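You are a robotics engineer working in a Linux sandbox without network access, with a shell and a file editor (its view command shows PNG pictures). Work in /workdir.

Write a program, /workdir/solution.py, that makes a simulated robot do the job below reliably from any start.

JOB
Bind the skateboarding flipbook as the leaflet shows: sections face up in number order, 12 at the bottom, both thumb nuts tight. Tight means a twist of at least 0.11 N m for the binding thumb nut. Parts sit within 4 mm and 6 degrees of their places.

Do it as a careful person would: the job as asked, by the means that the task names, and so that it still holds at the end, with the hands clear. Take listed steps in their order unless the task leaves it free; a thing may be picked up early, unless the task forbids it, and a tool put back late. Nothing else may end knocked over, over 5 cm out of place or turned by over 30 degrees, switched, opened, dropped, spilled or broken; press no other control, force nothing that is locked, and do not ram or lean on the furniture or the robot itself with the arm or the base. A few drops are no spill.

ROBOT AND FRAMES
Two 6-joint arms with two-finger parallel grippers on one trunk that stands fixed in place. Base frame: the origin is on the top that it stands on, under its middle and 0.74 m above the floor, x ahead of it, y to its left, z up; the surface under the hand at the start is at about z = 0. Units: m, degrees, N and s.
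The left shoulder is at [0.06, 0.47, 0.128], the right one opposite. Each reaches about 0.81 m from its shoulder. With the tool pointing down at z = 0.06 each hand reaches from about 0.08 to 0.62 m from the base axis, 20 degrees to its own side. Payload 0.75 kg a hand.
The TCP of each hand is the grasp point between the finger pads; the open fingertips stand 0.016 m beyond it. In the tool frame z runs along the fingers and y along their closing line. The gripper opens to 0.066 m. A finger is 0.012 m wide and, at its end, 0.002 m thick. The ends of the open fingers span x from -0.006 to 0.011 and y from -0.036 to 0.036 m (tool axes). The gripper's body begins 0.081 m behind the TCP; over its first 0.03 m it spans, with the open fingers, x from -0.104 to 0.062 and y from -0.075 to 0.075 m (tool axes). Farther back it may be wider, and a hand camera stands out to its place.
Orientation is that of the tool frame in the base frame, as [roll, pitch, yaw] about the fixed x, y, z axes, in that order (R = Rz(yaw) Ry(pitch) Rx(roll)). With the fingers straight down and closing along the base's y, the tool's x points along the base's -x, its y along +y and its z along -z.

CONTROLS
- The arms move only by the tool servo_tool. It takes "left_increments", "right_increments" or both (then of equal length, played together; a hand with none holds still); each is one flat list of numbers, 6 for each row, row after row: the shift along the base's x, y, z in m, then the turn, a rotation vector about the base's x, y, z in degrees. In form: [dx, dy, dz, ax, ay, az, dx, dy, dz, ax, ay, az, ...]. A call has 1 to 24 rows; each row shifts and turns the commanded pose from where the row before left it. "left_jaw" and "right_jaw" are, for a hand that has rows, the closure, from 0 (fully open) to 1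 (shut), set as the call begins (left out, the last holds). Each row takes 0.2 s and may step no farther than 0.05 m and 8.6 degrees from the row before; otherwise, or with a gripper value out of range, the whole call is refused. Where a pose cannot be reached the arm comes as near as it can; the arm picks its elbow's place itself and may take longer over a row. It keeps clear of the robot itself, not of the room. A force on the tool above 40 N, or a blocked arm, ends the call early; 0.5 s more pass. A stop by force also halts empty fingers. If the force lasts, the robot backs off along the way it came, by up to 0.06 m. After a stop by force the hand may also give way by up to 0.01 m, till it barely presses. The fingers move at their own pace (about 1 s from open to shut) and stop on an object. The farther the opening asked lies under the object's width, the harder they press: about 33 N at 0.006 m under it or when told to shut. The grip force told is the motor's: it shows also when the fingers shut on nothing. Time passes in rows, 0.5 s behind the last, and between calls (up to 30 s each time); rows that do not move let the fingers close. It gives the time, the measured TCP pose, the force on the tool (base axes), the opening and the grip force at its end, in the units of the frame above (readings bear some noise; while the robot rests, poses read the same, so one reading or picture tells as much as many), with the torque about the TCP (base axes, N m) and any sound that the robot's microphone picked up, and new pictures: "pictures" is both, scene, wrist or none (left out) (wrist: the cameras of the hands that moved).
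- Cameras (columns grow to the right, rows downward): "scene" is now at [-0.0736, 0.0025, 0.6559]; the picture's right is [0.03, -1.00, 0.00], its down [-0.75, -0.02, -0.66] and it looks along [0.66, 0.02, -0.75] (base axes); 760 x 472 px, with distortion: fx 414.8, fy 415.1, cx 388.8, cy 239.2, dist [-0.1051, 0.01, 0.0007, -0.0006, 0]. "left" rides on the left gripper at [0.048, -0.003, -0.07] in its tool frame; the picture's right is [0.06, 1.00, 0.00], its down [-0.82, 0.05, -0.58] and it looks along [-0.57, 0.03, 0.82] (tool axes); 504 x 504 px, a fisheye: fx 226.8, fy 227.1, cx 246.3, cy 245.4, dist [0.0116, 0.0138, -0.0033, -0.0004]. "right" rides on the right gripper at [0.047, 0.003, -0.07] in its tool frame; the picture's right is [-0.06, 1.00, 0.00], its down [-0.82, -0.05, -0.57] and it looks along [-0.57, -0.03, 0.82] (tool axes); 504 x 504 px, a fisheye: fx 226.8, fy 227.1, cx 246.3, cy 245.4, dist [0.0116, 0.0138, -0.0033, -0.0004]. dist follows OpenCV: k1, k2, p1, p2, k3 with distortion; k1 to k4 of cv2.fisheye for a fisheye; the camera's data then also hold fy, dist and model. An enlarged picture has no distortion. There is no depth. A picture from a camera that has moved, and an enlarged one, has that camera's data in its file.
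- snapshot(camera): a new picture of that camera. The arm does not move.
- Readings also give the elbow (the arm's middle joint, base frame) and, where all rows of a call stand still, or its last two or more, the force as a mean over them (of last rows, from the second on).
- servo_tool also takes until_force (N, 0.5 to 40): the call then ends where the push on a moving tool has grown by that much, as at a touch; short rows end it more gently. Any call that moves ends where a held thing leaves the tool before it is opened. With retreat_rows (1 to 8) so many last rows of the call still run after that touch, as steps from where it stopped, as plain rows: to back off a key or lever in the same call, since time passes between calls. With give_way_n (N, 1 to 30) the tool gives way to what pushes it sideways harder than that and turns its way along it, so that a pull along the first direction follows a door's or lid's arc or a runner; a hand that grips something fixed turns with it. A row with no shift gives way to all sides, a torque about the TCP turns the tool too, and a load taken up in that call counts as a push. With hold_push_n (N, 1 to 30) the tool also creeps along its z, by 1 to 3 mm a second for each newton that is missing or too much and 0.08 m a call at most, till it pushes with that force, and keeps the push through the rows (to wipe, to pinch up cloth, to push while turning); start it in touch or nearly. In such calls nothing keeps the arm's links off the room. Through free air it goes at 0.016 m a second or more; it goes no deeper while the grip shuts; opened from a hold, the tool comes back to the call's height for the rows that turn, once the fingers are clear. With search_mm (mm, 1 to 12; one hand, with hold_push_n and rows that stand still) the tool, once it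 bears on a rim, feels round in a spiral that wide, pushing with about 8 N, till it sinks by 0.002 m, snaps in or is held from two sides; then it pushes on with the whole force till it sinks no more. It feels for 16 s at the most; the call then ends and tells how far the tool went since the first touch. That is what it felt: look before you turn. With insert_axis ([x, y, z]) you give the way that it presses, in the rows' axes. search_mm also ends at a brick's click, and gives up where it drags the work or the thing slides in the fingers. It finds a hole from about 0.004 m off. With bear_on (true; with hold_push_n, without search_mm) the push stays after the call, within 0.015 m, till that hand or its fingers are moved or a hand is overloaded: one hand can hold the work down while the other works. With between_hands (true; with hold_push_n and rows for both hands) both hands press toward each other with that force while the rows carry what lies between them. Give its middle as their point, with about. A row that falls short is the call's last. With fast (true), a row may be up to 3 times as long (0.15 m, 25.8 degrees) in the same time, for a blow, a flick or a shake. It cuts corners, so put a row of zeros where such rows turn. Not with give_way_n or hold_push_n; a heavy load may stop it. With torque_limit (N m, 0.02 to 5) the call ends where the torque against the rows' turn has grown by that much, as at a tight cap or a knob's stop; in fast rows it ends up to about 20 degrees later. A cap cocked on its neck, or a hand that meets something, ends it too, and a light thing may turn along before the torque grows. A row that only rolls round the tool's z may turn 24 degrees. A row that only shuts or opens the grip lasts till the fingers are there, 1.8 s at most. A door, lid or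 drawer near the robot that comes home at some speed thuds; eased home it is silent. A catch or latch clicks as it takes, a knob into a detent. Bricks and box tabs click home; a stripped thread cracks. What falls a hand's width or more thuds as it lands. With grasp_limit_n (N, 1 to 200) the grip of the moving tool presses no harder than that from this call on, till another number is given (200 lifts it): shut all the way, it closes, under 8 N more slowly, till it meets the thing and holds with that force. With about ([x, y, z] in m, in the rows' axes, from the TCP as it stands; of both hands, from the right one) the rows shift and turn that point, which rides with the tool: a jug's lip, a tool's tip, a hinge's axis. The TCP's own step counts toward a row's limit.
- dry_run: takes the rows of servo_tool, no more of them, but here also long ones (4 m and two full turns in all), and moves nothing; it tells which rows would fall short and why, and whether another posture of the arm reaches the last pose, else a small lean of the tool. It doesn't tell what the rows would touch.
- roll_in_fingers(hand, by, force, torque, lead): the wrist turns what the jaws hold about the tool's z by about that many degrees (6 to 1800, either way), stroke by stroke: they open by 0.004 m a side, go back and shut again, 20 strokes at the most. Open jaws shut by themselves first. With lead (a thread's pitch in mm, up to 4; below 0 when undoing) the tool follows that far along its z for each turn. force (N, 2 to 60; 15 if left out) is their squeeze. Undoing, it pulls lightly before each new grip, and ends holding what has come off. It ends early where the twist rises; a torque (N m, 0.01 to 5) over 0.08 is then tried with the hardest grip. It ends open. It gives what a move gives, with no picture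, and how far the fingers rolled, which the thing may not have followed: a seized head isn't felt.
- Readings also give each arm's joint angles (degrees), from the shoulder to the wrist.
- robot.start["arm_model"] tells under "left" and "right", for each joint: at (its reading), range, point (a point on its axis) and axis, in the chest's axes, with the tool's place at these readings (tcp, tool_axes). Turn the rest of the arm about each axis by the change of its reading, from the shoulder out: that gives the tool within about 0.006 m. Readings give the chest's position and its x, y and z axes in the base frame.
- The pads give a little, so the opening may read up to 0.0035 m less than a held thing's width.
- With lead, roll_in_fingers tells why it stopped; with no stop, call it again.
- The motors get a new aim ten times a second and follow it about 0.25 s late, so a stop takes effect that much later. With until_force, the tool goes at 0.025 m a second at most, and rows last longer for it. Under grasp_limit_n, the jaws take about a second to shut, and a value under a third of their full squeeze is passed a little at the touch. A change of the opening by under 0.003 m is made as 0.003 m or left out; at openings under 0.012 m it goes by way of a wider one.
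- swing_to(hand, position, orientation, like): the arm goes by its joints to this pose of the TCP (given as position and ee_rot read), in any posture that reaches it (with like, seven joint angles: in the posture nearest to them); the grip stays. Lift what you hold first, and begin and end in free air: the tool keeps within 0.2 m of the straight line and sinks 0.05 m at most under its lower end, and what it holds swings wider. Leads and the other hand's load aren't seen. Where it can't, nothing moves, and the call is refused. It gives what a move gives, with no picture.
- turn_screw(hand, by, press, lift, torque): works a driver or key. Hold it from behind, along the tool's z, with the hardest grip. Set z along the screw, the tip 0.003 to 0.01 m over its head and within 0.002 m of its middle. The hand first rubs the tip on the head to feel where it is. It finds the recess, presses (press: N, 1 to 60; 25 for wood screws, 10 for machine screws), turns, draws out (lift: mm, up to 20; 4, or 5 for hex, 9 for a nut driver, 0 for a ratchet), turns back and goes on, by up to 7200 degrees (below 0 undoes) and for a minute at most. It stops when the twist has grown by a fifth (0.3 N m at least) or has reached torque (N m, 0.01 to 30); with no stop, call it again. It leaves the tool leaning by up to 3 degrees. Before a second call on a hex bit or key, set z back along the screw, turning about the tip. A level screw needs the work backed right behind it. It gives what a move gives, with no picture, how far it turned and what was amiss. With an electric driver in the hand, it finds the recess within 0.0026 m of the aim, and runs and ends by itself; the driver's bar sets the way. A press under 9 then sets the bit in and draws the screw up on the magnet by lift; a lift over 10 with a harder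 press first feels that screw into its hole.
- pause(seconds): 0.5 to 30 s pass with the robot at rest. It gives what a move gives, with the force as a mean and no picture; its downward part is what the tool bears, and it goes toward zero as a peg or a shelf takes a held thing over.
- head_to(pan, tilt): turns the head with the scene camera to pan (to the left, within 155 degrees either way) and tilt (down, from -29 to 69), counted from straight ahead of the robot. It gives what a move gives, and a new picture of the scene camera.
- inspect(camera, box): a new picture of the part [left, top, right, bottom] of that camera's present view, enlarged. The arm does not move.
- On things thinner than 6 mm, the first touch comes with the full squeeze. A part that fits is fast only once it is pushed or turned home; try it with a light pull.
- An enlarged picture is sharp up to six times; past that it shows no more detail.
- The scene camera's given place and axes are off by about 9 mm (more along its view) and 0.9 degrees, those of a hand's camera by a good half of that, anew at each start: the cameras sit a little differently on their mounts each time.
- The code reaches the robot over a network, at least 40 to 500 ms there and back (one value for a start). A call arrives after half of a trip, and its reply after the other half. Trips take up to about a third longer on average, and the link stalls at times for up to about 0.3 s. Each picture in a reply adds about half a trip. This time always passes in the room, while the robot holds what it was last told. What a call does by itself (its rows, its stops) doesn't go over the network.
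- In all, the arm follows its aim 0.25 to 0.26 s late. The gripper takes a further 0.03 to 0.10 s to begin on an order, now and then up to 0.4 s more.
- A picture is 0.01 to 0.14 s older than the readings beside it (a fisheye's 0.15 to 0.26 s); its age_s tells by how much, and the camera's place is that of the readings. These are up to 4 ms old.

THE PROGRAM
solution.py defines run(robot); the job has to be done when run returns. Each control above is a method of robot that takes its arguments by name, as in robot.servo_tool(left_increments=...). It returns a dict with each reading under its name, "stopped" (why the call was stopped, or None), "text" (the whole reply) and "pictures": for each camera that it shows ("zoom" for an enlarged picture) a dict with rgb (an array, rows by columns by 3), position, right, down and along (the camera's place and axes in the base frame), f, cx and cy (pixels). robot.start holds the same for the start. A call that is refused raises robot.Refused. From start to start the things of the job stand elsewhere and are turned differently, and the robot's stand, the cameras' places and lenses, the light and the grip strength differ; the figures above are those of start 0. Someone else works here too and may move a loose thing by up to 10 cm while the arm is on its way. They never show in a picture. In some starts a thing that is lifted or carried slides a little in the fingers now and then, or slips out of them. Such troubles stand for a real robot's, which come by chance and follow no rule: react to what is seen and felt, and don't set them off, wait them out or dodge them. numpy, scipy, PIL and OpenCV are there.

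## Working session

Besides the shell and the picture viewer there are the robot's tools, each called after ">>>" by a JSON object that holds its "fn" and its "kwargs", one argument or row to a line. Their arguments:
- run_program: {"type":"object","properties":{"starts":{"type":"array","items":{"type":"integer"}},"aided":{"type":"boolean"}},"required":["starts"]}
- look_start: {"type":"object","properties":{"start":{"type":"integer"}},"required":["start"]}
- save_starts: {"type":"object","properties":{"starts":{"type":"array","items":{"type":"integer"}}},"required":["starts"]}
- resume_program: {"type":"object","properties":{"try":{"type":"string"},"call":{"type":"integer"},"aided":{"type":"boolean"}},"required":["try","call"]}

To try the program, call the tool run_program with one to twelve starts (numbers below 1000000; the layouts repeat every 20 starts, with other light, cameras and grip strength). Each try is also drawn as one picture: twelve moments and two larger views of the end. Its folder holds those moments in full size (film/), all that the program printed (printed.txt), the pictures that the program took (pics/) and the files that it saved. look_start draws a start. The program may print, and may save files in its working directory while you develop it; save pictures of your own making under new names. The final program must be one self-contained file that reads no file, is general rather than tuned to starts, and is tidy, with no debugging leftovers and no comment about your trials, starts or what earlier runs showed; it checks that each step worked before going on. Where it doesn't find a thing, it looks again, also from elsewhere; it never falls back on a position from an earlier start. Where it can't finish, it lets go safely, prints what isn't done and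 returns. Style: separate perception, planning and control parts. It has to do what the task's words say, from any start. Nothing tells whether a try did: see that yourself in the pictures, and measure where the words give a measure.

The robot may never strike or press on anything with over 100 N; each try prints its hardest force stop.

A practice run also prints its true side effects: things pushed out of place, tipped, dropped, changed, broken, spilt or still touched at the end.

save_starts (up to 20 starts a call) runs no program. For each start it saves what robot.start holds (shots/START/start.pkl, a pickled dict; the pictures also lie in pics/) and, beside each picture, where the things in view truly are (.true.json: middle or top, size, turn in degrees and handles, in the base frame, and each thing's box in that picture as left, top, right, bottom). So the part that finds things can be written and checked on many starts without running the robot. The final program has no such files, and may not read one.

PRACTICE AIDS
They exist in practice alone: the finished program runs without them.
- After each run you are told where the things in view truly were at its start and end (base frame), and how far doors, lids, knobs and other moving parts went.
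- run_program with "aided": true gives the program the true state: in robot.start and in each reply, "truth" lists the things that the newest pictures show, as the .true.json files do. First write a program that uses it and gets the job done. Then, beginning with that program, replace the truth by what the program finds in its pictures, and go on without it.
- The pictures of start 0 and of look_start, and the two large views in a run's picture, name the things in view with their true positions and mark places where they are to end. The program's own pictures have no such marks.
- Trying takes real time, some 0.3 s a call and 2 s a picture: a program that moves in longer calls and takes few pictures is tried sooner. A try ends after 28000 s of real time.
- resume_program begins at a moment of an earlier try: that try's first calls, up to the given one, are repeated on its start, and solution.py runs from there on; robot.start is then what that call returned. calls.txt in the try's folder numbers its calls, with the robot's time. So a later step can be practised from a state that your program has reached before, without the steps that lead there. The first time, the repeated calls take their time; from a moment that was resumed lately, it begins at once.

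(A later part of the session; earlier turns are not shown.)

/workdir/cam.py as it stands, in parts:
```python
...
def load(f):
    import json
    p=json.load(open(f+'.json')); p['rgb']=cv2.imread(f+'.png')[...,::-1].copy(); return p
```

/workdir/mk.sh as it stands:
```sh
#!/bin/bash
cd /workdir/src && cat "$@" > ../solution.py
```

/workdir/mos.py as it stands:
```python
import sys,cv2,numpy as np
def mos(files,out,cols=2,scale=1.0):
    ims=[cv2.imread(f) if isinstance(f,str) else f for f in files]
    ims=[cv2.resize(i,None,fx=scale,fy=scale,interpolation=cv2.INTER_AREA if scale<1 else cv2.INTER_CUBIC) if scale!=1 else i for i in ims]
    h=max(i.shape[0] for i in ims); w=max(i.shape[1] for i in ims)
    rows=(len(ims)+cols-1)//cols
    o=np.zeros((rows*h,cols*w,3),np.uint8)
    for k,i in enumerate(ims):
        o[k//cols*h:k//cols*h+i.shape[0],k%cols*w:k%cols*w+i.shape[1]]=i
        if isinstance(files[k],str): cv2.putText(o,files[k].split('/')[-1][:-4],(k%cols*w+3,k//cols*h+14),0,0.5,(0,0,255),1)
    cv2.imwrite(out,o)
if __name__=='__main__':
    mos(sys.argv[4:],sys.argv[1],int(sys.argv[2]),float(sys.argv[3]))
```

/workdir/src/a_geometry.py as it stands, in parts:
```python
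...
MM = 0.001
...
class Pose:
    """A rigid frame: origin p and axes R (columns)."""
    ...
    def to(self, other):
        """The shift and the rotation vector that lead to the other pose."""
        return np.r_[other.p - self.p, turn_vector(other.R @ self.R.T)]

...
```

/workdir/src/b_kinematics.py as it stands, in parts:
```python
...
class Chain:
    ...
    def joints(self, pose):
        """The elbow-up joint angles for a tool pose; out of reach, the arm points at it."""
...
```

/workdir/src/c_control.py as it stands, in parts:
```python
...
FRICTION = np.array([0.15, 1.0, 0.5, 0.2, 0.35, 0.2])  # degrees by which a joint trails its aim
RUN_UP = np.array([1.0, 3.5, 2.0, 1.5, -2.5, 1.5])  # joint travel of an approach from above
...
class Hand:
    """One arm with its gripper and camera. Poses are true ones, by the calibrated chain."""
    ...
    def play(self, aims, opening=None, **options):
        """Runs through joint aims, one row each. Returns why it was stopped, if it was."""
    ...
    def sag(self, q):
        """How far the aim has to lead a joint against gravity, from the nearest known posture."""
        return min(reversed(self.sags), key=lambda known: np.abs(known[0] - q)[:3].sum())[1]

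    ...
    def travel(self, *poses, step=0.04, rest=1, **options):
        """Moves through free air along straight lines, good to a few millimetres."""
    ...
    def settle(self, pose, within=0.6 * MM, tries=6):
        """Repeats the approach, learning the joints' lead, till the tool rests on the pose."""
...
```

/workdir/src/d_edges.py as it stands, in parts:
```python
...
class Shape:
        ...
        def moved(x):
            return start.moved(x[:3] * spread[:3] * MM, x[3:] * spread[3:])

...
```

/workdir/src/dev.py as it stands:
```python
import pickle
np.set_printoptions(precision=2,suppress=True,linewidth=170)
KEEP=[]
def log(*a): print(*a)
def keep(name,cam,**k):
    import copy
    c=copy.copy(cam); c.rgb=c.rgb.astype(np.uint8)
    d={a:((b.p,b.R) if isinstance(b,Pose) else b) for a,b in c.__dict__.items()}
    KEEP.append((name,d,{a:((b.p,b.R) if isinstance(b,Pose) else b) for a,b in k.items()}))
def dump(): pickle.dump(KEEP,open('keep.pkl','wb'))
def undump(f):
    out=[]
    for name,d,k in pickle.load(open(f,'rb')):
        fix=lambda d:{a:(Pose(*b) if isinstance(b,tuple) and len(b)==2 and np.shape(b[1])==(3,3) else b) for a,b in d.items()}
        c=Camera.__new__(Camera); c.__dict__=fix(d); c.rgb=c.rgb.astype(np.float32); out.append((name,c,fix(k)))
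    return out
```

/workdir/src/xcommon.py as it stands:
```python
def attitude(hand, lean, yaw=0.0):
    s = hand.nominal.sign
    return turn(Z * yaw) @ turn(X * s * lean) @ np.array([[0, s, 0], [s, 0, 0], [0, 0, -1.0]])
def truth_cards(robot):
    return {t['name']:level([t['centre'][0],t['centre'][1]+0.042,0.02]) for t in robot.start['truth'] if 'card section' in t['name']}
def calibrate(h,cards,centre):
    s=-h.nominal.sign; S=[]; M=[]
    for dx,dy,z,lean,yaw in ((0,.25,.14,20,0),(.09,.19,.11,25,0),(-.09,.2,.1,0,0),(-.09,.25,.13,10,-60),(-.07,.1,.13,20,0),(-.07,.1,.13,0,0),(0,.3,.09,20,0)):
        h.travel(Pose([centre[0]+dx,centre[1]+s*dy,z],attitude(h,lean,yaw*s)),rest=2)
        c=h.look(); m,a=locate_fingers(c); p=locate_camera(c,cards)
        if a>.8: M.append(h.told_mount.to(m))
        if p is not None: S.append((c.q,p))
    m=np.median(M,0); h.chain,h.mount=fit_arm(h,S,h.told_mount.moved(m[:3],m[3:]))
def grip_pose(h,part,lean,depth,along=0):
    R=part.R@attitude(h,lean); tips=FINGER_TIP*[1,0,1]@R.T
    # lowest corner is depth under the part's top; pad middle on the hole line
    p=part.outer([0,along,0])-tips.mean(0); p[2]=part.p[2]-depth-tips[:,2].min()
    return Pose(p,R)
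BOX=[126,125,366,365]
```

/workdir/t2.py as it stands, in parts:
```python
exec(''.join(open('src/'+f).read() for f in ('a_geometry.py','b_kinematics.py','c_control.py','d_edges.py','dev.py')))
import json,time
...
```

>>> {"fn": "run_program", "kwargs": {
  "starts": [0],
  "aided": true
}}

```text
start 0: the program ran to its end; ended at 148 s after 109 calls; force stops 0; side effects: none; picture: runs/009_start0/film.png
truly, at the start (base frame, m): card section one middle [0.385, -0.22, 0.018], turned -90.0 degrees; card section two middle [0.275, 0.12, 0.018], turned -90.0 degrees; card section three middle [0.495, -0.355, 0.018], turned -90.0 degrees; card section four middle [0.385, 0.255, 0.018], turned -90.0 degrees; card section five middle [0.495, 0.255, 0.018], turned -90.0 degrees; card section six middle [0.275, -0.355, 0.018], turned -90.0 degrees; card section seven middle [0.275, 0.255, 0.018], turned -90.0 degrees; card section eight middle [0.495, -0.22, 0.018], turned -90.0 degrees; card section nine middle [0.385, 0.12, 0.018], turned -90.0 degrees; card section ten middle [0.495, 0.12, 0.018], turned -90.0 degrees; card section eleven middle [0.275, -0.22, 0.018], turned -90.0 degrees; card section twelve middle [0.385, -0.355, 0.018], turned -90.0 degrees; front cover middle [0.495, -0.05, 0.018], turned -90.0 degrees; spine bar middle [0.41, 0.005, 0.019], turned -90.0 degrees; binding thumb nut middle [0.419, -0.07, 0.016], turned -164.0 degrees; binding thumb nut middle [0.344, -0.142, 0.016], turned -50.0 degrees
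truly, at the end (base frame, m): card section one middle [0.311, -0.049, 0.032], turned -90.0 degrees; card section two middle [0.275, 0.12, 0.018], turned -90.0 degrees; card section three middle [0.495, -0.355, 0.018], turned -90.0 degrees; card section four middle [0.385, 0.255, 0.018], turned -90.0 degrees; card section five middle [0.495, 0.255, 0.018], turned -90.0 degrees; card section six middle [0.275, -0.355, 0.018], turned -90.0 degrees; card section seven middle [0.275, 0.255, 0.018], turned -90.0 degrees; card section eight middle [0.495, -0.22, 0.018], turned -90.0 degrees; card section nine middle [0.385, 0.12, 0.018], turned -90.0 degrees; card section ten middle [0.495, 0.12, 0.018], turned -90.0 degrees; card section eleven middle [0.31, -0.049, 0.029], turned -90.0 degrees; card section twelve middle [0.31, -0.049, 0.026], turned -91.0 degrees; front cover middle [0.495, -0.05, 0.018], turned -90.0 degrees; spine bar middle [0.41, 0.005, 0.019], turned -90.0 degrees; binding thumb nut middle [0.419, -0.07, 0.016], turned -164.0 degrees; binding thumb nut middle [0.344, -0.142, 0.016], turned -50.0 degrees
ne [ 0.12 -0.3  -5.53 -0.4   0.09  0.37] [0.1, -1.5, 12.8]
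inhand [ 0.11 -0.42  1.36  4.71  1.39 -0.75] 0.9387755102040817
card [-0.22 -0.72 -0.42  0.01  0.    0.  ] 1.0
  settle 0 [1.6  0.45 0.35] [ 0.85 -0.26  0.08]
  settle 1 [-0.88 -0.04 -0.11] [ 0.12  0.06 -0.19]
None down [-0.06  0.89 -0.21  0.14 -0.04  0.42] [-0.2, 0.0, 6.9]
grip 0.0553 33.1 1
right_joint angles: [47.1, 5.9, 0.0, 128.2, 20.6, 33.2, 118.5]
right_elbow: [0.121, -0.404, 0.42]
right joints allow a turn about the tool's z of: [50.0, -290.0]
chest position: [0.0001, 0.0, 0.1282]
chest axes: [[1.0, 0.0, 0.0001], [0.0, 1.0, 0.0], [-0.0001, 0.0, 1.0]]
head pan, tilt: [1.7, 48.9]
0.0553
inhand [ 0.81 -0.37  0.21  0.13  1.   -0.32] 0.90625
inhand [-0.13 -0.37  0.16 -0.02 -0.88 -0.06] 0.8775510204081632
  settle 0 [ 0.42  0.67 -0.13] [ 0.05 -0.01 -0.15]
  settle 1 [ 0.41 -1.51  0.56] [ 0.08 -0.12  0.21]
  settle 2 [-0.8   0.76  2.47] [ 0.16 -0.1   0.03]
  settle 3 [-0.26  0.21 -1.28] [0.06 0.17 0.01]
  settle 4 [ 0.81 -0.64 -0.88] [-0.06 -0.11 -0.29]
  settle 5 [ 0.43  1.2  -0.59] [ 0.06  0.08 -0.01]
None [-0.54 -0.51  3.47  0.1  -0.09  0.41] [0.2, 0.9, 3.7]
inhand [ 0.05  0.37 -0.14 -0.23  0.   -0.04] 1.0
None [-0.05 -0.31 -7.81 -0.25  0.38  0.41] [-2.1, -5.0, 17.6]
inhand [ 0.03  0.39 -0.07 -0.22 -0.04 -0.07] 0.875
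card [-0.42 -0.12 -0.22 -0.   -0.    0.  ] 1.0
  settle 0 [1.45 0.86 3.54] [ 0.65 -0.4  -0.39]
  settle 1 [-0.12  0.11 -0.58] [ 0.04 -0.03 -0.06]
None down [ 0.95  0.43  0.56  0.16 -0.1   0.58] [1.4, 0.5, 3.5]
grip 0.0558 13.1 ht_joint angles: [35.5, 18.2, 0.0, 109.3, 20.1, 42.8, 110.0]
right_elbow: [0.1819, -0.3829, 0.3941]
right joints allow a turn about the tool's z of: [60.0, -280.0]
chest position: [0.0001, 0.0, 0.1282]
chest axes: [[1.0, 0.0, 0.0001], [0.0, 1.0, 0.0], [-0.0001, 0.0, 1.0]]
head pan, tilt: [1.7, 48.9]
0.0558
inhand [-1.9  -0.13 -0.15 -0.46  0.18  1.2 ] 1.0
inhand [ 0.05 -0.32  0.04  0.17  0.05 -0.02] 0.9795918367346939
  settle 0 [ 1.08  0.09 -0.91] [0.27 0.03 0.01]
  settle 1 [-0.16 -0.81  1.83] [-0.23 -0.04  0.14]
  settle 2 [ 0.65  0.17 -0.24] [ 0.17 -0.05 -0.01]
  settle 3 [-0.48  1.11 -0.6 ] [-0.04  0.25 -0.08]
  settle 4 [-0.21  0.74  0.15] [ 0.35 -0.15 -0.06]
  settle 5 [ 0.68 -0.81 -0.88] [-0.23 -0.04  0.01]
None [ 0.52  0.38  4.63 -0.01 -0.11  0.18] [1.0, 0.8, 2.9]
inhand [-0.06  0.58 -0.13 -0.3  -0.24  0.02] 0.8969072164948454
None [-0.26 -0.57 -8.54 -0.74  0.57  0.27] [-0.3, -3.0, 12.1]
inhand [-0.01  0.12  0.18 -0.67  0.17  0.1 ] 0.9081632653061225
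```

```bash
cd /workdir && head -c 2600 runs/009_start0/printed.txt; cat > devall.py <<'E'
exec(''.join(open('/workdir/src/'+f).read() for f in ('a_geometry.py','b_kinematics.py','c_control.py','d_edges.py','dev.py')))
from mos import mos
def bgr(c,name=''):
    im=np.ascontiguousarray(np.clip(c.rgb[...,::-1],0,255).astype(np.uint8)); cv2.putText(im,name,(3,16),0,.55,(0,0,255),1); return im
E
python3 - <<'E'
exec(open('devall.py').read())
K=undump('runs/009_start0/keep.pkl')
mos([bgr(c,n) for n,c,k in K[:11]],'pics/a.png',4,0.8)
mos([bgr(c,n) for n,c,k in K[11:] if n in('beside','besidez','over','on')],'pics/b.png',4,0.8)
E
```

```text
  camera 6 0.98
  camera 6 0.95
  camera 6 0.89
  camera 6 0.99
  camera 9 0.96
  camera 8 0.88
  camera 6 0.94
  arm [-0.91 -0.63  0.52  3.65  0.28 -0.91  4.19 -3.88 -0.28  0.19  0.38  0.02  0.1   0.04 -0.03 -0.14 -0.04] rms 0.6843514229988774
card [-0.17 -0.14 -0.47 -0.03  0.   -0.  ] 1.0
  settle 0 [ 4.11  3.21 -0.12] [ 1.13 -0.34  0.43]
  settle 1 [-0.12 -0.65  0.2 ] [0.12 0.08 0.09]
None down [ 1.22 -0.95 -0.15 -0.25 -0.16  0.16] [0.8, 0.1, 3.5]
grip 0.056 5.0 int angles: [15.8, 10.0, 0.0, 122.1, 23.8, 45.6, 87.0]
right_elbow: [0.166, -0.4401, 0.4131]
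right joints allow a turn about the tool's z of: [80.0, -260.0]
chest position: [0.0001, 0.0, 0.1282]
chest axes: [[1.0, 0.0, 0.0001], [0.0, 1.0, -0.0001], [-0.0001, 0.0001, 1.0]]
head pan, tilt: [1.7, 48.9]
0.056
inhand [-1.14 -0.55 -0.54 -0.57  0.05  1.  ] 0.9795918367346939
inhand [-0.06 -0.06  0.25  0.21 -0.2   0.05] 0.9591836734693877
  settle 0 [0.78 3.86 4.67] [1.96 0.08 0.47]
  settle 1 [0.24 1.26 1.04] [-0.    0.16 -0.22]
  settle 2 [ 0.4  -0.67 -0.71] [ 0.11 -0.25  0.2 ]
  settle 3 [ 0.68 -0.72  0.96] [ 0.22  0.14 -0.04]
  settle 4 [ 1.33 -0.14 -0.7 ] [-0.18 -0.15  0.27]
  settle 5 [-1.05 -0.06 -0.51] [-0.12  0.06 -0.27]
None [ 0.27 -0.54  3.3  -0.07 -0.01  0.1 ] [1.1, 0.1, 4.0]
inhand [-0.12 -0.51  0.99 10.12 -0.78 -0.98] 0.8673469387755102
None [ 0.12 -0.3  -5.53 -0.4   0.09  0.37] [0.1, -1.5, 12.8]
inhand [ 0.11 -0.42  1.36  4.71  1.39 -0.75] 0.9387755102040817
card [-0.22 -0.72 -0.42  0.01  0.    0.  ] 1.0
  settle 0 [1.6  0.45 0.35] [ 0.85 -0.26  0.08]
  settle 1 [-0.88 -0.04 -0.11] [ 0.12  0.06 -0.19]
None down [-0.06  0.89 -0.21  0.14 -0.04  0.42] [-0.2, 0.0, 6.9]
grip 0.0553 33.1 1
right_joint angles: [47.1, 5.9, 0.0, 128.2, 20.6, 33.2, 118.5]
right_elbow: [0.121, -0.404, 0.42]
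right joints allow a turn about the tool's z of: [50.0, -290.0]
chest position: [0.0001, 0.0, 0.1282]
chest axes: [[1.0, 0.0, 0.0001], [0.0, 1.0, 0.0], [-0.0001, 0.0, 1.0]]
head pan, tilt: [1.7, 48.9]
0.0553
inhand [ 0.81 -0.37  0.21  0.13  1.   -0.32] 0.90625
inhand [-0.13 -0.37  0.16 -0.02 -0.88 -0.06] 0.8775510204081632
  settle 0 [ 0.42  0.67 -0.13] [ 0.05 -0.01 -0.15]
  settle 1 [ 0.41 -1.51  0.56] [ 0.08 -0.12  0.21]
  settle 2 [-0.8   0.76  2.47] [ 0.16 -0.1   0.03]
  settle 3 [-0.26  0.21 -1.28] [0.06 0.17 0.01]
  settle 4 [ 0.81 -0.64 -0.88] [-0.06 -0.11 -0.29]
  settle 5 [ 0.43  1.2  -0.59] [ 0.06  0.08 -0.01]
None [-0.54 -0.51  3.47  0.1  -0.09  0.41] [0.2, 0.9, 3.7]
inhand [ 0.05  0.37 -0.14 -0.23  0.   -0.04] 1.0
None [-0.05 -0.31 -7.81 -0.25  0.38  0.41] [-2.1, -5.0, 17.6]
inhand [ 0.03  0.39 -0.0
```

View /workdir/pics/a.png

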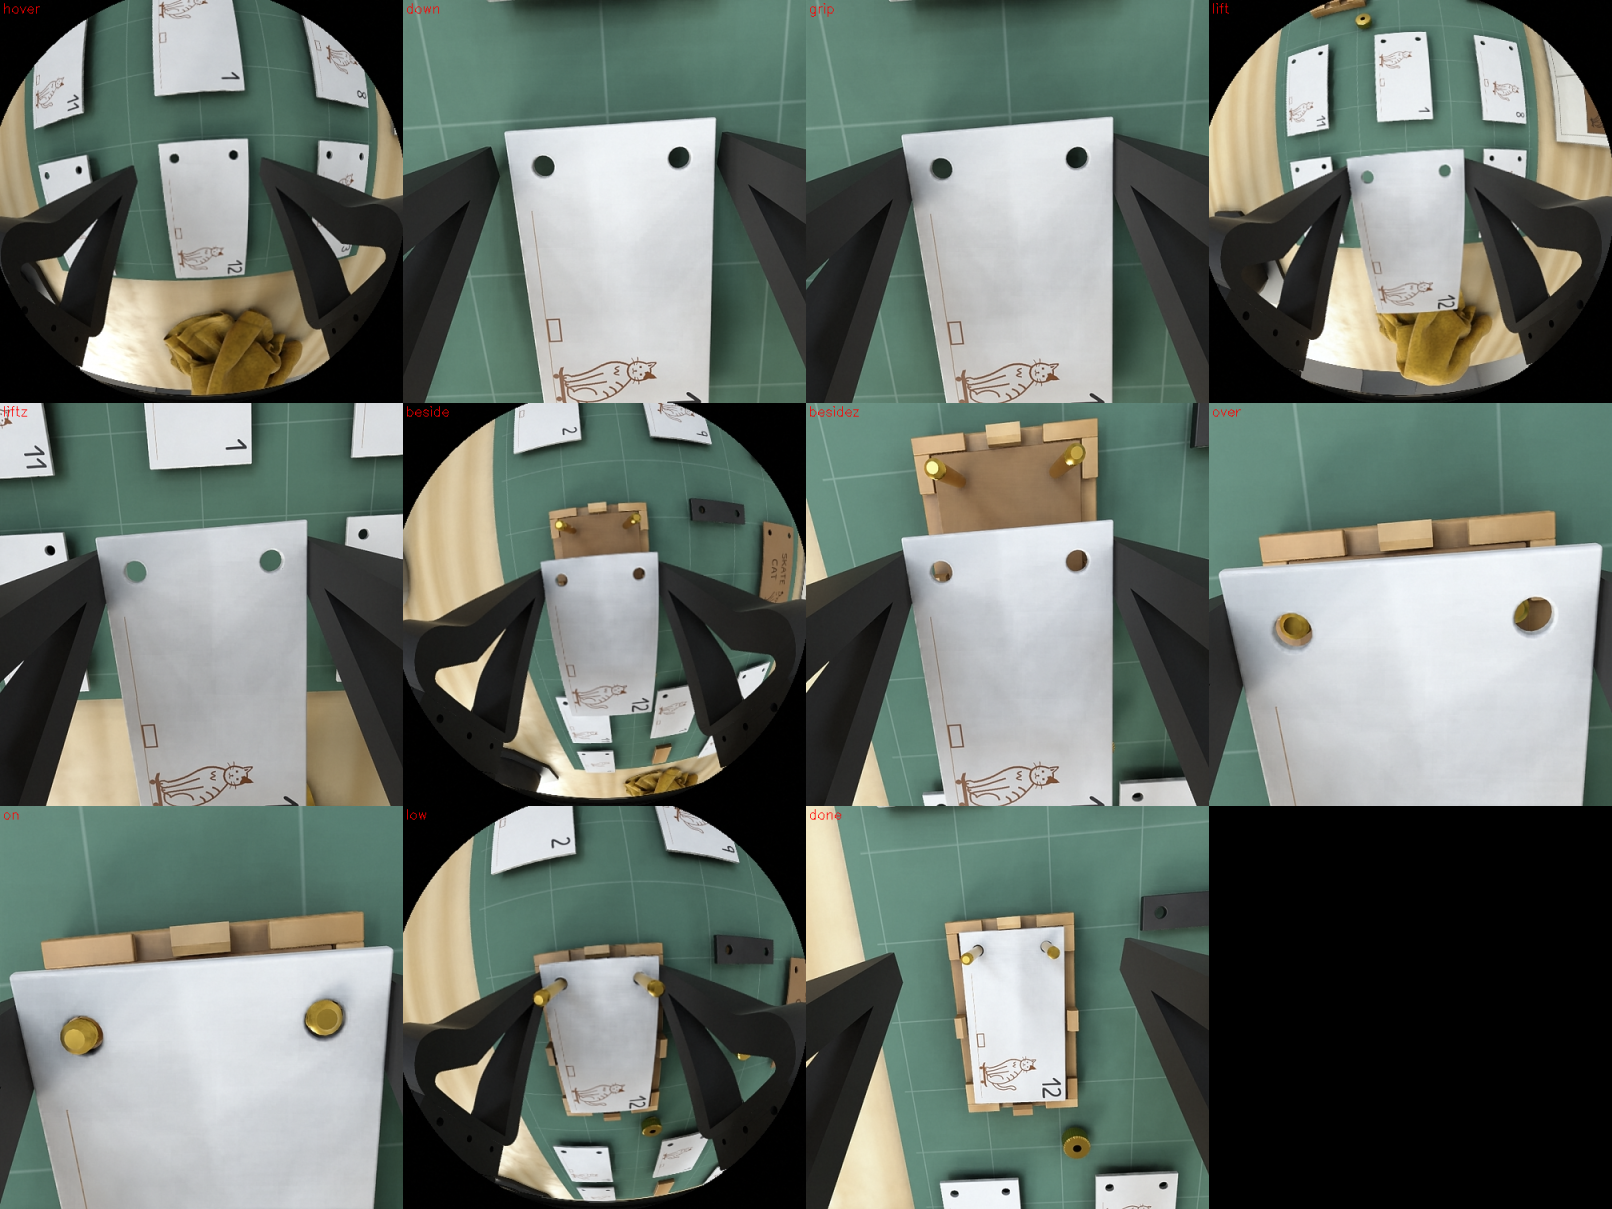

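View /workdir/pics/b.png

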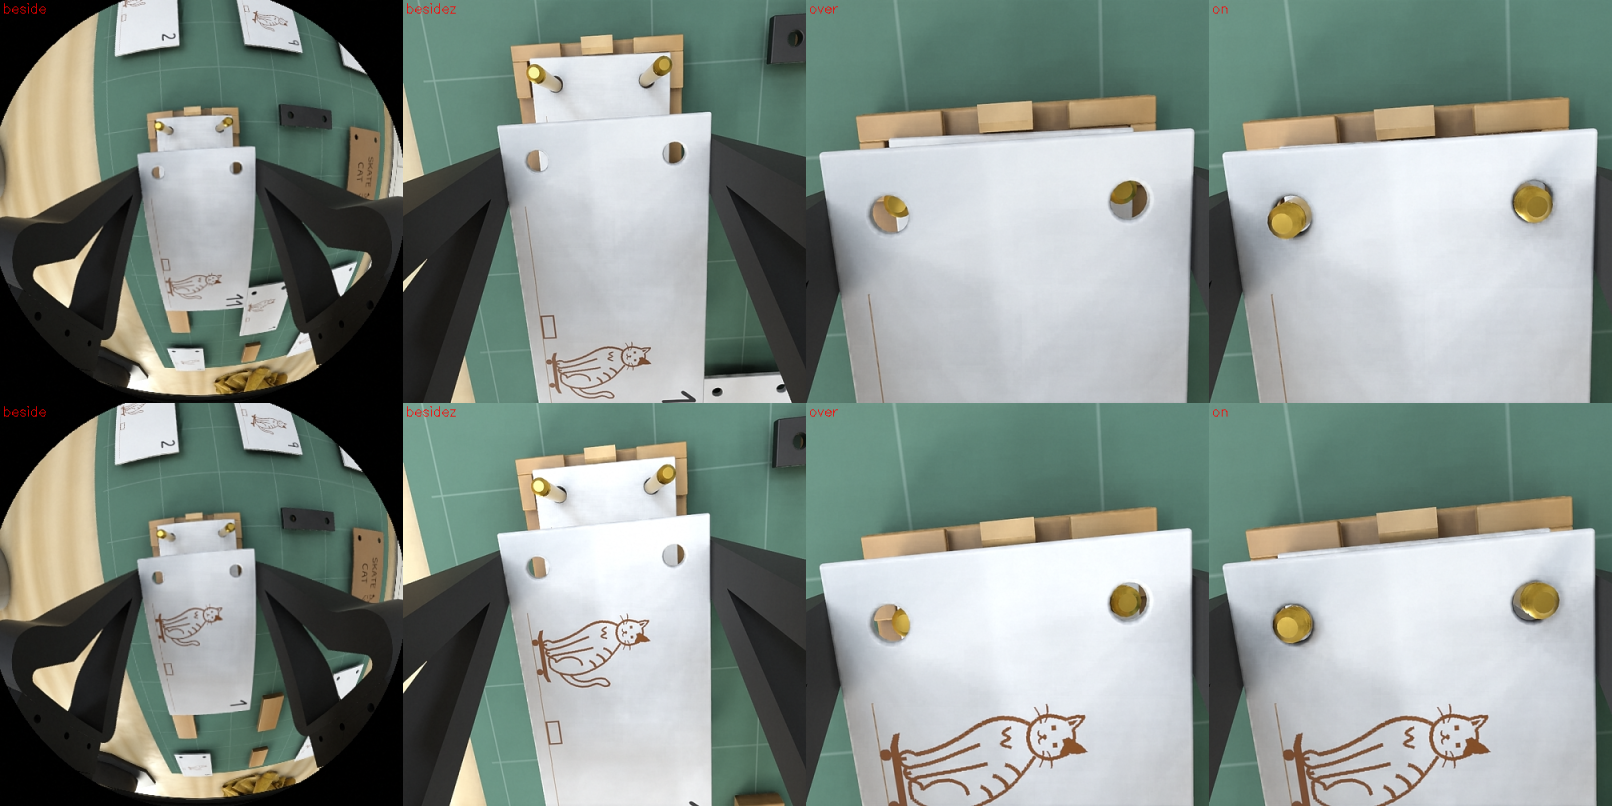

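```bash
cd /workdir && cat > src/x2.py <<'E'
def run(robot):
    H={s:Hand(robot,s) for s in ('left','right')}
    for s,h in H.items(): h.travel(Pose([.28,-.36*h.nominal.sign,.22],attitude(h,10)))
    D={}
    for s,h in H.items():
        P=Pose([.31,-.008,.10],attitude(h,20)); h.travel(P.moved(Z*.04)); h.settle(P,tries=2)
        goal=h.chain.joints(P); lead=h.sag(goal)+FRICTION*np.sign(RUN_UP)
        for name,amp,prof in (('P1',1,(.6,1,1,.5,.2,.05,0,0)),('P2',1,(.6,1,1,.75,.5,.25,0,0)),('P3',1,(.6,1,1,.5,0,0)),('P4',1.5,(.5,1,1,.5,.2,.05,0,0)),('P5',1,(.6,1,1,1,.6,.3,.12,.04,0,0)),('P6',1,(1,1,1,1,0,0,0))):
            for i in range(8):
                h.play([goal+lead-RUN_UP*amp*u for u in prof]); D.setdefault((s,name),[]).append(np.r_[P.to(h.pose)[:3]/MM,h.q-goal])
                if name in('P1','P3'):
                    q=h.q; p=h.pose; a=h.aim
                    for k in (1,2,3):
                        d=h.chain.joints(P.moved(-Z*.002*k))-goal
                        h.play([a+d]); D.setdefault((s,name+'c%d'%k),[]).append(np.r_[p.to(h.pose)[:3]/MM,h.q-q-d])
        h.travel(P.moved(Z*.04)); h.travel(Pose([.28,-.36*h.nominal.sign,.22],attitude(h,10)))
    pickle.dump(D,open('d.pkl','wb'))
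E
./mk.sh a_geometry.py b_kinematics.py c_control.py d_edges.py dev.py xcommon.py x2.py
```

```text
(no output)
```

>>> {"fn": "run_program", "kwargs": {
  "starts": [0,3]
}}

```text
start 0: the program ran to its end; ended at 315 s after 204 calls; force stops 0; side effects: none; picture: runs/010_start0/film.png
truly, at the start (base frame, m): card section one middle [0.385, -0.22, 0.018], turned -90.0 degrees; card section two middle [0.275, 0.12, 0.018], turned -90.0 degrees; card section three middle [0.495, -0.355, 0.018], turned -90.0 degrees; card section four middle [0.385, 0.255, 0.018], turned -90.0 degrees; card section five middle [0.495, 0.255, 0.018], turned -90.0 degrees; card section six middle [0.275, -0.355, 0.018], turned -90.0 degrees; card section seven middle [0.275, 0.255, 0.018], turned -90.0 degrees; card section eight middle [0.495, -0.22, 0.018], turned -90.0 degrees; card section nine middle [0.385, 0.12, 0.018], turned -90.0 degrees; card section ten middle [0.495, 0.12, 0.018], turned -90.0 degrees; card section eleven middle [0.275, -0.22, 0.018], turned -90.0 degrees; card section twelve middle [0.385, -0.355, 0.018], turned -90.0 degrees; front cover middle [0.495, -0.05, 0.018], turned -90.0 degrees; spine bar middle [0.41, 0.005, 0.019], turned -90.0 degrees; binding thumb nut middle [0.419, -0.07, 0.016], turned -164.0 degrees; binding thumb nut middle [0.344, -0.142, 0.016], turned -50.0 degrees
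truly, at the end (base frame, m): card section one middle [0.385, -0.22, 0.018], turned -90.0 degrees; card section two middle [0.275, 0.12, 0.018], turned -90.0 degrees; card section three middle [0.495, -0.355, 0.018], turned -90.0 degrees; card section four middle [0.385, 0.255, 0.018], turned -90.0 degrees; card section five middle [0.495, 0.255, 0.018], turned -90.0 degrees; card section six middle [0.275, -0.355, 0.018], turned -90.0 degrees; card section seven middle [0.275, 0.255, 0.018], turned -90.0 degrees; card section eight middle [0.495, -0.22, 0.018], turned -90.0 degrees; card section nine middle [0.385, 0.12, 0.018], turned -90.0 degrees; card section ten middle [0.495, 0.12, 0.018], turned -90.0 degrees; card section eleven middle [0.275, -0.22, 0.018], turned -90.0 degrees; card section twelve middle [0.385, -0.355, 0.018], turned -90.0 degrees; front cover middle [0.495, -0.05, 0.018], turned -90.0 degrees; spine bar middle [0.41, 0.005, 0.019], turned -90.0 degrees; binding thumb nut middle [0.419, -0.07, 0.016], turned -164.0 degrees; binding thumb nut middle [0.344, -0.142, 0.016], turned -50.0 degrees
  settle 0 [ 1.3 -2.   7.8] [-2.3  -0.2  -0.34]
  settle 1 [-0.4 -0.1 -0.5] [-0.2 -0.  -0. ]
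  settle 0 [2.8 3.5 4.2] [ 2.   -0.01  0.4 ]
  settle 1 [-0.7  0.9 -0.4] [-0.    0.19 -0.13]

start 3: the program ran to its end; ended at 306 s after 204 calls; force stops 0; side effects: none; picture: runs/010_start3/film.png
truly, at the start (base frame, m): card section one middle [0.385, -0.22, 0.018], turned -90.0 degrees; card section two middle [0.275, 0.12, 0.018], turned -90.0 degrees; card section three middle [0.495, -0.355, 0.018], turned -90.0 degrees; card section four middle [0.385, 0.255, 0.018], turned -90.0 degrees; card section five middle [0.495, 0.255, 0.018], turned -90.0 degrees; card section six middle [0.275, -0.355, 0.018], turned -90.0 degrees; card section seven middle [0.275, 0.255, 0.018], turned -90.0 degrees; card section eight middle [0.495, -0.22, 0.018], turned -90.0 degrees; card section nine middle [0.385, 0.12, 0.018], turned -90.0 degrees; card section ten middle [0.495, 0.12, 0.018], turned -90.0 degrees; card section eleven middle [0.275, -0.22, 0.018], turned -90.0 degrees; card section twelve middle [0.385, -0.355, 0.018], turned -90.0 degrees; front cover middle [0.495, -0.05, 0.018], turned -90.0 degrees; spine bar middle [0.41, 0.005, 0.019], turned -90.0 degrees; binding thumb nut middle [0.41, -0.055, 0.016], turned -90.0 degrees; binding thumb nut middle [0.366, -0.075, 0.016], turned -30.0 degrees
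truly, at the end (base frame, m): card section one middle [0.385, -0.22, 0.018], turned -90.0 degrees; card section two middle [0.275, 0.12, 0.018], turned -90.0 degrees; card section three middle [0.495, -0.355, 0.018], turned -90.0 degrees; card section four middle [0.385, 0.255, 0.018], turned -90.0 degrees; card section five middle [0.495, 0.255, 0.018], turned -90.0 degrees; card section six middle [0.275, -0.355, 0.018], turned -90.0 degrees; card section seven middle [0.275, 0.255, 0.018], turned -90.0 degrees; card section eight middle [0.495, -0.22, 0.018], turned -90.0 degrees; card section nine middle [0.385, 0.12, 0.018], turned -90.0 degrees; card section ten middle [0.495, 0.12, 0.018], turned -90.0 degrees; card section eleven middle [0.275, -0.22, 0.018], turned -90.0 degrees; card section twelve middle [0.385, -0.355, 0.018], turned -90.0 degrees; front cover middle [0.495, -0.05, 0.018], turned -90.0 degrees; spine bar middle [0.41, 0.005, 0.019], turned -90.0 degrees; binding thumb nut middle [0.41, -0.055, 0.016], turned -90.0 degrees; binding thumb nut middle [0.366, -0.075, 0.016], turned -30.0 degrees
  settle 0 [ 2.2 -3.   8.6] [-2.3  -0.1  -0.27]
  settle 1 [ 0.1  0.4 -1.9] [ 0.2   0.38 -0.04]
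  settle 0 [2.1 3.2 3.6] [ 2.1  -0.01  0.3 ]
  settle 1 [-1.2 -0.4  0.1] [0.1  0.28 0.2 ]
```

```bash
cd /workdir && python3 - <<'E'
import pickle,numpy as np,glob
np.set_printoptions(precision=2,suppress=True,linewidth=170)
for f in sorted(glob.glob('runs/010*/d.pkl')):
    print(f)
    for k,v in pickle.load(open(f,'rb')).items():
        v=np.array(v); print(k,'mean',v.mean(0),'sd',v.std(0))
E
```

```text
runs/010_start0/d.pkl
('left', 'P1') mean [ 0.09 -1.09 -1.05  0.08  0.06  0.16 -0.02 -0.54 -0.02] sd [0.37 0.75 0.78 0.07 0.16 0.21 0.07 0.22 0.19]
('left', 'P1c1') mean [-0.4   0.2  -1.94  0.02 -0.03  0.03  0.01  0.07  0.09] sd [0.42 0.55 0.46 0.03 0.07 0.16 0.05 0.11 0.06]
('left', 'P1c2') mean [-0.41 -0.   -3.91  0.04 -0.01 -0.01 -0.    0.06  0.17] sd [0.38 0.46 0.55 0.04 0.09 0.12 0.08 0.09 0.08]
('left', 'P1c3') mean [-0.38 -0.15 -5.6   0.04  0.   -0.1   0.    0.14  0.21] sd [0.38 0.52 0.64 0.04 0.11 0.14 0.07 0.12 0.1 ]
('left', 'P2') mean [ 0.19 -2.16 -0.21  0.1   0.18 -0.17  0.06 -0.39  0.  ] sd [0.5  0.78 0.56 0.08 0.2  0.33 0.14 0.27 0.21]
('left', 'P3') mean [ 0.65 -3.31 -0.35  0.11  0.43 -0.57  0.09 -0.24  0.07] sd [0.93 0.63 0.91 0.12 0.14 0.32 0.11 0.31 0.26]
('left', 'P3c1') mean [-0.39 -0.16 -1.95  0.05 -0.01 -0.   -0.02  0.01  0.08] sd [0.26 0.36 0.62 0.03 0.06 0.14 0.05 0.13 0.07]
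('left', 'P3c2') mean [-0.55 -0.11 -4.    0.06 -0.   -0.01 -0.03  0.06  0.16] sd [0.28 0.52 0.82 0.03 0.09 0.2  0.05 0.18 0.1 ]
('left', 'P3c3') mean [-0.65 -0.15 -6.41  0.07  0.02  0.03 -0.01 -0.    0.21] sd [0.2  0.51 0.79 0.04 0.09 0.23 0.05 0.23 0.09]
('left', 'P4') mean [ 1.06 -4.21 -0.46  0.14  0.61 -0.83  0.02 -0.2   0.08] sd [0.67 0.8  0.85 0.09 0.23 0.35 0.15 0.3  0.1 ]
('left', 'P5') mean [ 0.98 -3.99 -0.51  0.16  0.52 -0.66 -0.03 -0.36  0.19] sd [0.78 0.56 0.43 0.08 0.18 0.32 0.11 0.31 0.19]
('left', 'P6') mean [ 1.12 -4.39  0.46  0.23  0.6  -1.03 -0.28 -0.01  0.48] sd [1.13 1.04 1.12 0.11 0.38 0.63 0.1  0.48 0.13]
('right', 'P1') mean [-0.07  1.14 -0.12  0.11  0.17 -0.25 -0.14  0.04  0.33] sd [0.32 0.63 0.68 0.06 0.16 0.21 0.14 0.15 0.14]
('right', 'P1c1') mean [-0.18  0.1  -1.84  0.02 -0.01 -0.01  0.01  0.01  0.09] sd [0.3  0.43 0.67 0.02 0.1  0.19 0.06 0.15 0.05]
('right', 'P1c2') mean [-0.15  0.29 -3.89  0.02  0.02 -0.05  0.03  0.02  0.17] sd [0.27 0.32 0.93 0.02 0.11 0.15 0.03 0.16 0.07]
('right', 'P1c3') mean [-0.35  0.32 -6.11  0.04  0.06 -0.08  0.03  0.07  0.26] sd [0.25 0.5  0.83 0.02 0.13 0.21 0.04 0.19 0.06]
('right', 'P2') mean [-0.09  2.11 -0.71  0.18  0.41 -0.56 -0.18  0.18  0.57] sd [0.69 0.52 0.7  0.08 0.18 0.28 0.13 0.25 0.2 ]
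('right', 'P3') mean [ 0.64  2.81 -0.68  0.1   0.59 -0.84 -0.01  0.29  0.41] sd [0.81 0.81 0.35 0.11 0.15 0.28 0.18 0.23 0.14]
('right', 'P3c1') mean [-0.26  0.01 -2.16  0.03  0.01  0.01 -0.01  0.02  0.1 ] sd [0.22 0.28 0.52 0.02 0.07 0.12 0.03 0.07 0.07]
('right', 'P3c2') mean [-0.44  0.18 -4.15  0.05  0.02 -0.02  0.    0.05  0.18] sd [0.37 0.42 0.47 0.02 0.11 0.18 0.05 0.12 0.07]
('right', 'P3c3') mean [-0.59  0.22 -6.19  0.06  0.04 -0.04  0.    0.09  0.27] sd [0.38 0.48 0.46 0.02 0.11 0.18 0.03 0.13 0.07]
('right', 'P4') mean [ 0.15  3.45 -0.84  0.13  0.68 -0.94  0.14  0.33  0.32] sd [0.66 0.39 0.51 0.09 0.12 0.21 0.1  0.21 0.12]
('right', 'P5') mean [-0.22  2.93 -2.04  0.14  0.59 -0.53  0.17 -0.05  0.22] sd [0.57 0.64 1.16 0.08 0.17 0.2  0.08 0.12 0.23]
('right', 'P6') mean [-0.59  3.31 -1.41  0.22  0.71 -0.9   0.04  0.4   0.5 ] sd [0.57 0.59 1.29 0.08 0.14 0.28 0.18 0.33 0.24]
runs/010_start3/d.pkl
('left', 'P1') mean [ 1.48 -0.11 -1.3  -0.26  0.3  -0.22  0.42  0.07 -0.33] sd [0.58 0.58 0.36 0.07 0.13 0.19 0.15 0.17 0.17]
('left', 'P1c1') mean [-0.06  0.05 -1.73  0.01 -0.04  0.   -0.02  0.02  0.11] sd [0.14 0.19 0.42 0.02 0.05 0.12 0.05 0.11 0.06]
('left', 'P1c2') mean [-0.12 -0.23 -3.73  0.04 -0.   -0.05 -0.05  0.02  0.2 ] sd [0.29 0.28 0.55 0.04 0.08 0.13 0.1  0.09 0.07]
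('left', 'P1c3') mean [-0.04 -0.44 -5.95  0.04  0.07 -0.13 -0.04  0.05  0.24] sd [0.26 0.35 0.68 0.03 0.09 0.13 0.11 0.07 0.11]
('left', 'P2') mean [ 1.51 -0.34 -1.74 -0.3   0.4  -0.29  0.58  0.11 -0.58] sd [0.92 0.74 0.53 0.09 0.21 0.37 0.21 0.25 0.25]
('left', 'P3') mean [ 1.4  -0.99 -1.88 -0.25  0.52 -0.47  0.54  0.18 -0.47] sd [0.58 0.71 0.55 0.11 0.16 0.25 0.22 0.2  0.14]
('left', 'P3c1') mean [-0.21  0.08 -2.25  0.    0.01  0.04  0.05 -0.    0.06] sd [0.31 0.47 0.68 0.04 0.12 0.14 0.05 0.09 0.08]
('left', 'P3c2') mean [-0.36 -0.19 -4.37  0.02  0.04  0.01  0.07 -0.01  0.12] sd [0.34 0.57 0.25 0.03 0.13 0.2  0.04 0.07 0.06]
('left', 'P3c3') mean [-0.33 -0.29 -6.04  0.03  0.02 -0.02  0.05 -0.    0.19] sd [0.26 0.35 0.51 0.04 0.09 0.1  0.06 0.13 0.08]
('left', 'P4') mean [ 1.59 -0.84 -2.71 -0.32  0.54 -0.31  0.73 -0.02 -0.66] sd [0.66 0.68 0.36 0.08 0.16 0.32 0.15 0.26 0.18]
('left', 'P5') mean [ 1.85 -1.86 -2.1  -0.26  0.7  -0.7   0.61  0.19 -0.4 ] sd [0.68 0.59 0.82 0.09 0.14 0.27 0.19 0.25 0.14]
('left', 'P6') mean [ 1.91 -1.53 -0.5  -0.25  0.64 -0.97  0.43  0.63 -0.29] sd [0.89 1.03 1.15 0.09 0.21 0.35 0.15 0.28 0.14]
('right', 'P1') mean [-1.05 -0.3   0.1   0.07 -0.19  0.3   0.04 -0.17  0.01] sd [0.65 0.39 0.72 0.09 0.11 0.17 0.09 0.24 0.18]
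('right', 'P1c1') mean [-0.3   0.01 -1.99  0.03  0.01 -0.03 -0.    0.08  0.04] sd [0.4  0.43 0.5  0.05 0.07 0.15 0.04 0.14 0.09]
('right', 'P1c2') mean [-0.39 -0.13 -3.96  0.04 -0.02  0.01 -0.06  0.07  0.17] sd [0.47 0.31 0.46 0.06 0.08 0.17 0.08 0.17 0.09]
('right', 'P1c3') mean [-0.44 -0.19 -5.8   0.04 -0.05  0.03 -0.05  0.07  0.21] sd [0.32 0.23 0.38 0.05 0.03 0.11 0.08 0.18 0.14]
('right', 'P2') mean [-0.59  0.41  0.6   0.05 -0.1   0.08  0.1  -0.12 -0.22] sd [0.46 0.72 0.67 0.04 0.17 0.3  0.1  0.22 0.14]
('right', 'P3') mean [-0.29  0.42  1.33  0.   -0.11 -0.04  0.15  0.02 -0.21] sd [0.92 0.78 0.87 0.1  0.27 0.46 0.1  0.39 0.08]
('right', 'P3c1') mean [-0.29  0.15 -1.88  0.03  0.01 -0.05 -0.    0.07  0.09] sd [0.35 0.19 0.37 0.05 0.07 0.13 0.06 0.15 0.07]
('right', 'P3c2') mean [-0.61 -0.19 -3.98  0.04 -0.06  0.09  0.    0.02  0.18] sd [0.44 0.4  0.79 0.05 0.07 0.2  0.05 0.17 0.07]
('right', 'P3c3') mean [-0.65 -0.11 -6.04  0.06 -0.05  0.07 -0.01  0.03  0.27] sd [0.46 0.6  0.91 0.04 0.12 0.29 0.04 0.22 0.04]
('right', 'P4') mean [-0.6  -0.31  0.51  0.02 -0.27  0.39  0.11 -0.35 -0.3 ] sd [0.72 0.55 0.9  0.09 0.12 0.23 0.09 0.18 0.15]
('right', 'P5') mean [-1.29 -0.46  0.68  0.09 -0.35  0.47  0.05 -0.33 -0.27] sd [1.11 0.37 0.41 0.13 0.12 0.14 0.07 0.12 0.25]
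('right', 'P6') mean [-1.91 -0.56  1.56  0.19 -0.47  0.48 -0.1  -0.22  0.01] sd [1.12 1.   1.08 0.16 0.13 0.25 0.12 0.2  0.2 ]
```

```bash
cd /workdir && python3 - <<'E'
import pickle,numpy as np,glob
np.set_printoptions(precision=1,suppress=True,linewidth=250)
for f in sorted(glob.glob('runs/010*/d.pkl')):
    D=pickle.load(open(f,'rb'))
    for s in ('left','right'):
        v=np.vstack([D[s,'P%d'%i] for i in range(1,7)])
        for k in range(3): print(v[:,k])
        d=np.diff(v[:,:3],axis=0); print('diff sd',d.std(0).round(2).tolist(),'lag1',[round(np.corrcoef(d[1:,k],d[:-1,k])[0,1],2) for k in range(3)])
E
sed -n 20,26p runs/010_start0/calls.txt | cut -c1-900
```

```text
[ 0.1  0.2  0.5  0.4  0.5 -0.6 -0.2 -0.2 -0.2 -0.4  0.5  0.8  1.   0.   0.2 -0.4 -1.1  0.5  0.2  0.   2.1  0.7  1.5  1.3  0.9  0.4  1.6  2.5  0.6  0.3  1.1  1.1  1.7  0.3  1.9 -0.3  1.1  0.1  1.6  1.4  1.7  2.   1.7  1.1 -0.8 -0.5  2.7  1.1]
[-0.4 -0.3 -0.4 -1.8 -1.2 -0.8 -1.2 -2.6 -1.4 -2.6 -1.2 -1.8 -2.1 -1.6 -3.6 -3.  -3.1 -2.6 -2.9 -3.8 -2.3 -3.9 -3.8 -4.1 -4.  -4.3 -5.3 -5.2 -4.2 -3.2 -2.9 -4.6 -4.2 -4.5 -3.8 -4.3 -4.  -4.8 -3.2 -3.1 -4.2 -6.5 -4.9 -2.7 -4.6 -3.6 -3.9 -4.7]
[-0.4 -0.8 -0.6 -2.8 -0.1 -1.2 -1.  -1.5 -1.1  0.4 -0.8 -0.   0.1  0.5 -0.8 -0.  -0.3  1.4 -1.9 -0.5 -1.2 -0.1  0.2 -0.4 -0.6 -0.9 -2.   0.2 -1.2  0.7  0.5 -0.4 -1.  -0.1 -0.4 -0.9 -0.  -0.4 -1.2 -0.1 -0.5  1.1 -0.2 -0.1  1.4  2.2 -1.4  1.2]
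diff sd [1.06, 1.03, 1.33] lag1 [np.float64(-0.46), np.float64(-0.36), np.float64(-0.63)]
[-0.4 -0.1  0.3 -0.4  0.4  0.1  0.  -0.5 -1.  -0.7 -0.3  1.3  0.6  0.  -0.2 -0.4  1.8  0.4 -0.2  1.7  1.1  0.5  0.5 -0.7 -0.1 -0.5  1.7  0.2 -0.5  0.4  0.2 -0.2  0.  -0.4  0.   0.5  0.5 -1.3 -0.7 -0.4 -1.  -1.6  0.1 -0.6 -0.4  0.3 -0.9 -0.6]
[0.6 0.4 0.2 2.  1.8 1.6 1.3 1.2 1.7 1.4 1.8 1.8 2.7 2.  2.5 3.  2.4 1.6 2.5 2.2 3.2 4.2 2.6 3.8 3.6 3.5 3.5 3.8 3.9 3.6 3.1 2.6 2.8 2.4 2.3 3.4 3.7 4.  2.6 2.2 3.2 3.5 3.9 2.9 3.8 3.4 3.8 2. ]
[-1.6  0.7 -0.1 -0.6  0.1 -0.2  0.1  0.6 -2.  -0.9  0.5 -0.5 -0.5 -0.2 -1.3 -0.8 -0.7 -1.3 -0.4 -0.8 -0.3 -1.  -0.7 -0.2 -0.4 -1.  -1.  -1.2  0.2 -0.7 -1.  -1.6 -1.8 -0.7 -0.9 -2.4 -1.1 -2.8 -4.5 -2.1  0.2 -0.6  0.1 -2.7 -3.8 -2.  -1.3 -1.2]
diff sd [0.9, 0.73, 1.15] lag1 [np.float64(-0.37), np.float64(-0.32), np.float64(-0.19)]
[2.1 0.3 1.8 2.  1.3 0.9 1.9 1.5 2.5 2.7 1.8 0.9 1.2 0.1 2.4 0.5 1.8 0.9 0.3 2.1 1.8 1.  1.9 1.4 0.8 0.3 2.  1.7 2.  1.5 2.  2.4 2.7 2.4 1.4 1.6 2.6 1.2 0.7 2.2 2.1 2.5 2.6 3.1 1.5 2.3 0.2 1. ]
[ 0.9  0.6 -0.7  0.1 -0.2 -0.9 -0.2 -0.5 -0.9 -0.5  0.6 -0.  -1.1 -1.  -0.8  1.  -0.1 -1.2 -1.4 -0.7 -2.2 -1.7 -0.2 -0.4 -0.8 -0.7 -2.  -0.2 -0.1 -0.5 -1.9 -0.5 -0.7 -2.1 -2.2 -1.4 -1.8 -1.6 -2.4 -2.7 -2.2 -2.6 -2.1 -1.   0.5 -0.4 -2.1 -2.3]
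[-1.  -1.2 -2.  -0.8 -1.1 -1.3 -1.7 -1.3 -2.3 -1.5 -2.5 -2.3 -1.3 -1.8 -1.1 -1.1 -2.6 -1.3 -1.3 -1.9 -2.4 -2.6 -1.6 -1.3 -3.2 -3.2 -2.6 -2.9 -2.2 -2.7 -2.2 -2.7 -4.  -2.1 -2.2 -2.2 -1.  -1.7 -1.5 -2.1 -1.7 -1.7  0.1  1.5 -1.2 -1.7  0.2  0.5]
diff sd [1.01, 0.9, 0.95] lag1 [np.float64(-0.51), np.float64(-0.12), np.float64(-0.26)]
[ 0.  -1.  -1.2 -0.8 -2.2 -0.4 -1.1 -1.7 -0.4 -0.6 -0.7 -1.  -0.4 -1.4  0.3 -0.5  1.2  1.2 -0.3 -0.5 -0.5 -1.  -1.4 -1.  -1.1  0.3  0.7 -0.2 -1.1 -1.1 -1.4 -0.9 -0.5  0.1 -0.4 -1.3 -1.6 -3.6 -2.2 -0.8 -1.8  0.8 -2.3 -1.4 -2.5 -2.7 -2.8 -2.6]
[-0.9  0.2 -0.4 -0.5 -0.1 -0.7 -0.3  0.3 -0.1 -1.2  0.3  0.7  1.1  0.5  1.   1.   0.9  0.4  1.6  0.2  0.3  1.1  0.1 -1.2  0.1 -1.1  0.3 -0.1 -1.3 -0.4  0.   0.  -0.2 -0.8 -0.7 -0.7 -0.8  0.2 -0.  -0.7 -1.8 -1.9  1.2 -0.9  0.5 -0.2 -0.4 -1. ]
[ 0.5 -0.8 -0.1 -0.5  1.3 -0.7  0.9  0.2 -0.4 -0.1  1.4  0.9 -0.2  1.2  0.9  1.1  1.8  1.9  0.8  1.6  2.2  1.2 -0.7  1.8 -0.5  1.7  1.6  1.  -0.4  0.8  0.7 -0.8  0.3  0.3  0.5  0.4  0.4  1.2  1.4  0.9  0.5  2.1  1.9  3.1  3.   0.9  1.1 -0.1]
diff sd [1.06, 0.94, 1.14] lag1 [np.float64(-0.46), np.float64(-0.47), np.float64(-0.51)]
20 31.7 s servo_tool
21 32.5 s servo_tool
22 34.7 s servo_tool
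23 35.5 s servo_tool
24 36.3 s servo_tool
25 37.1 s servo_tool
26 39.3 s servo_tool
```

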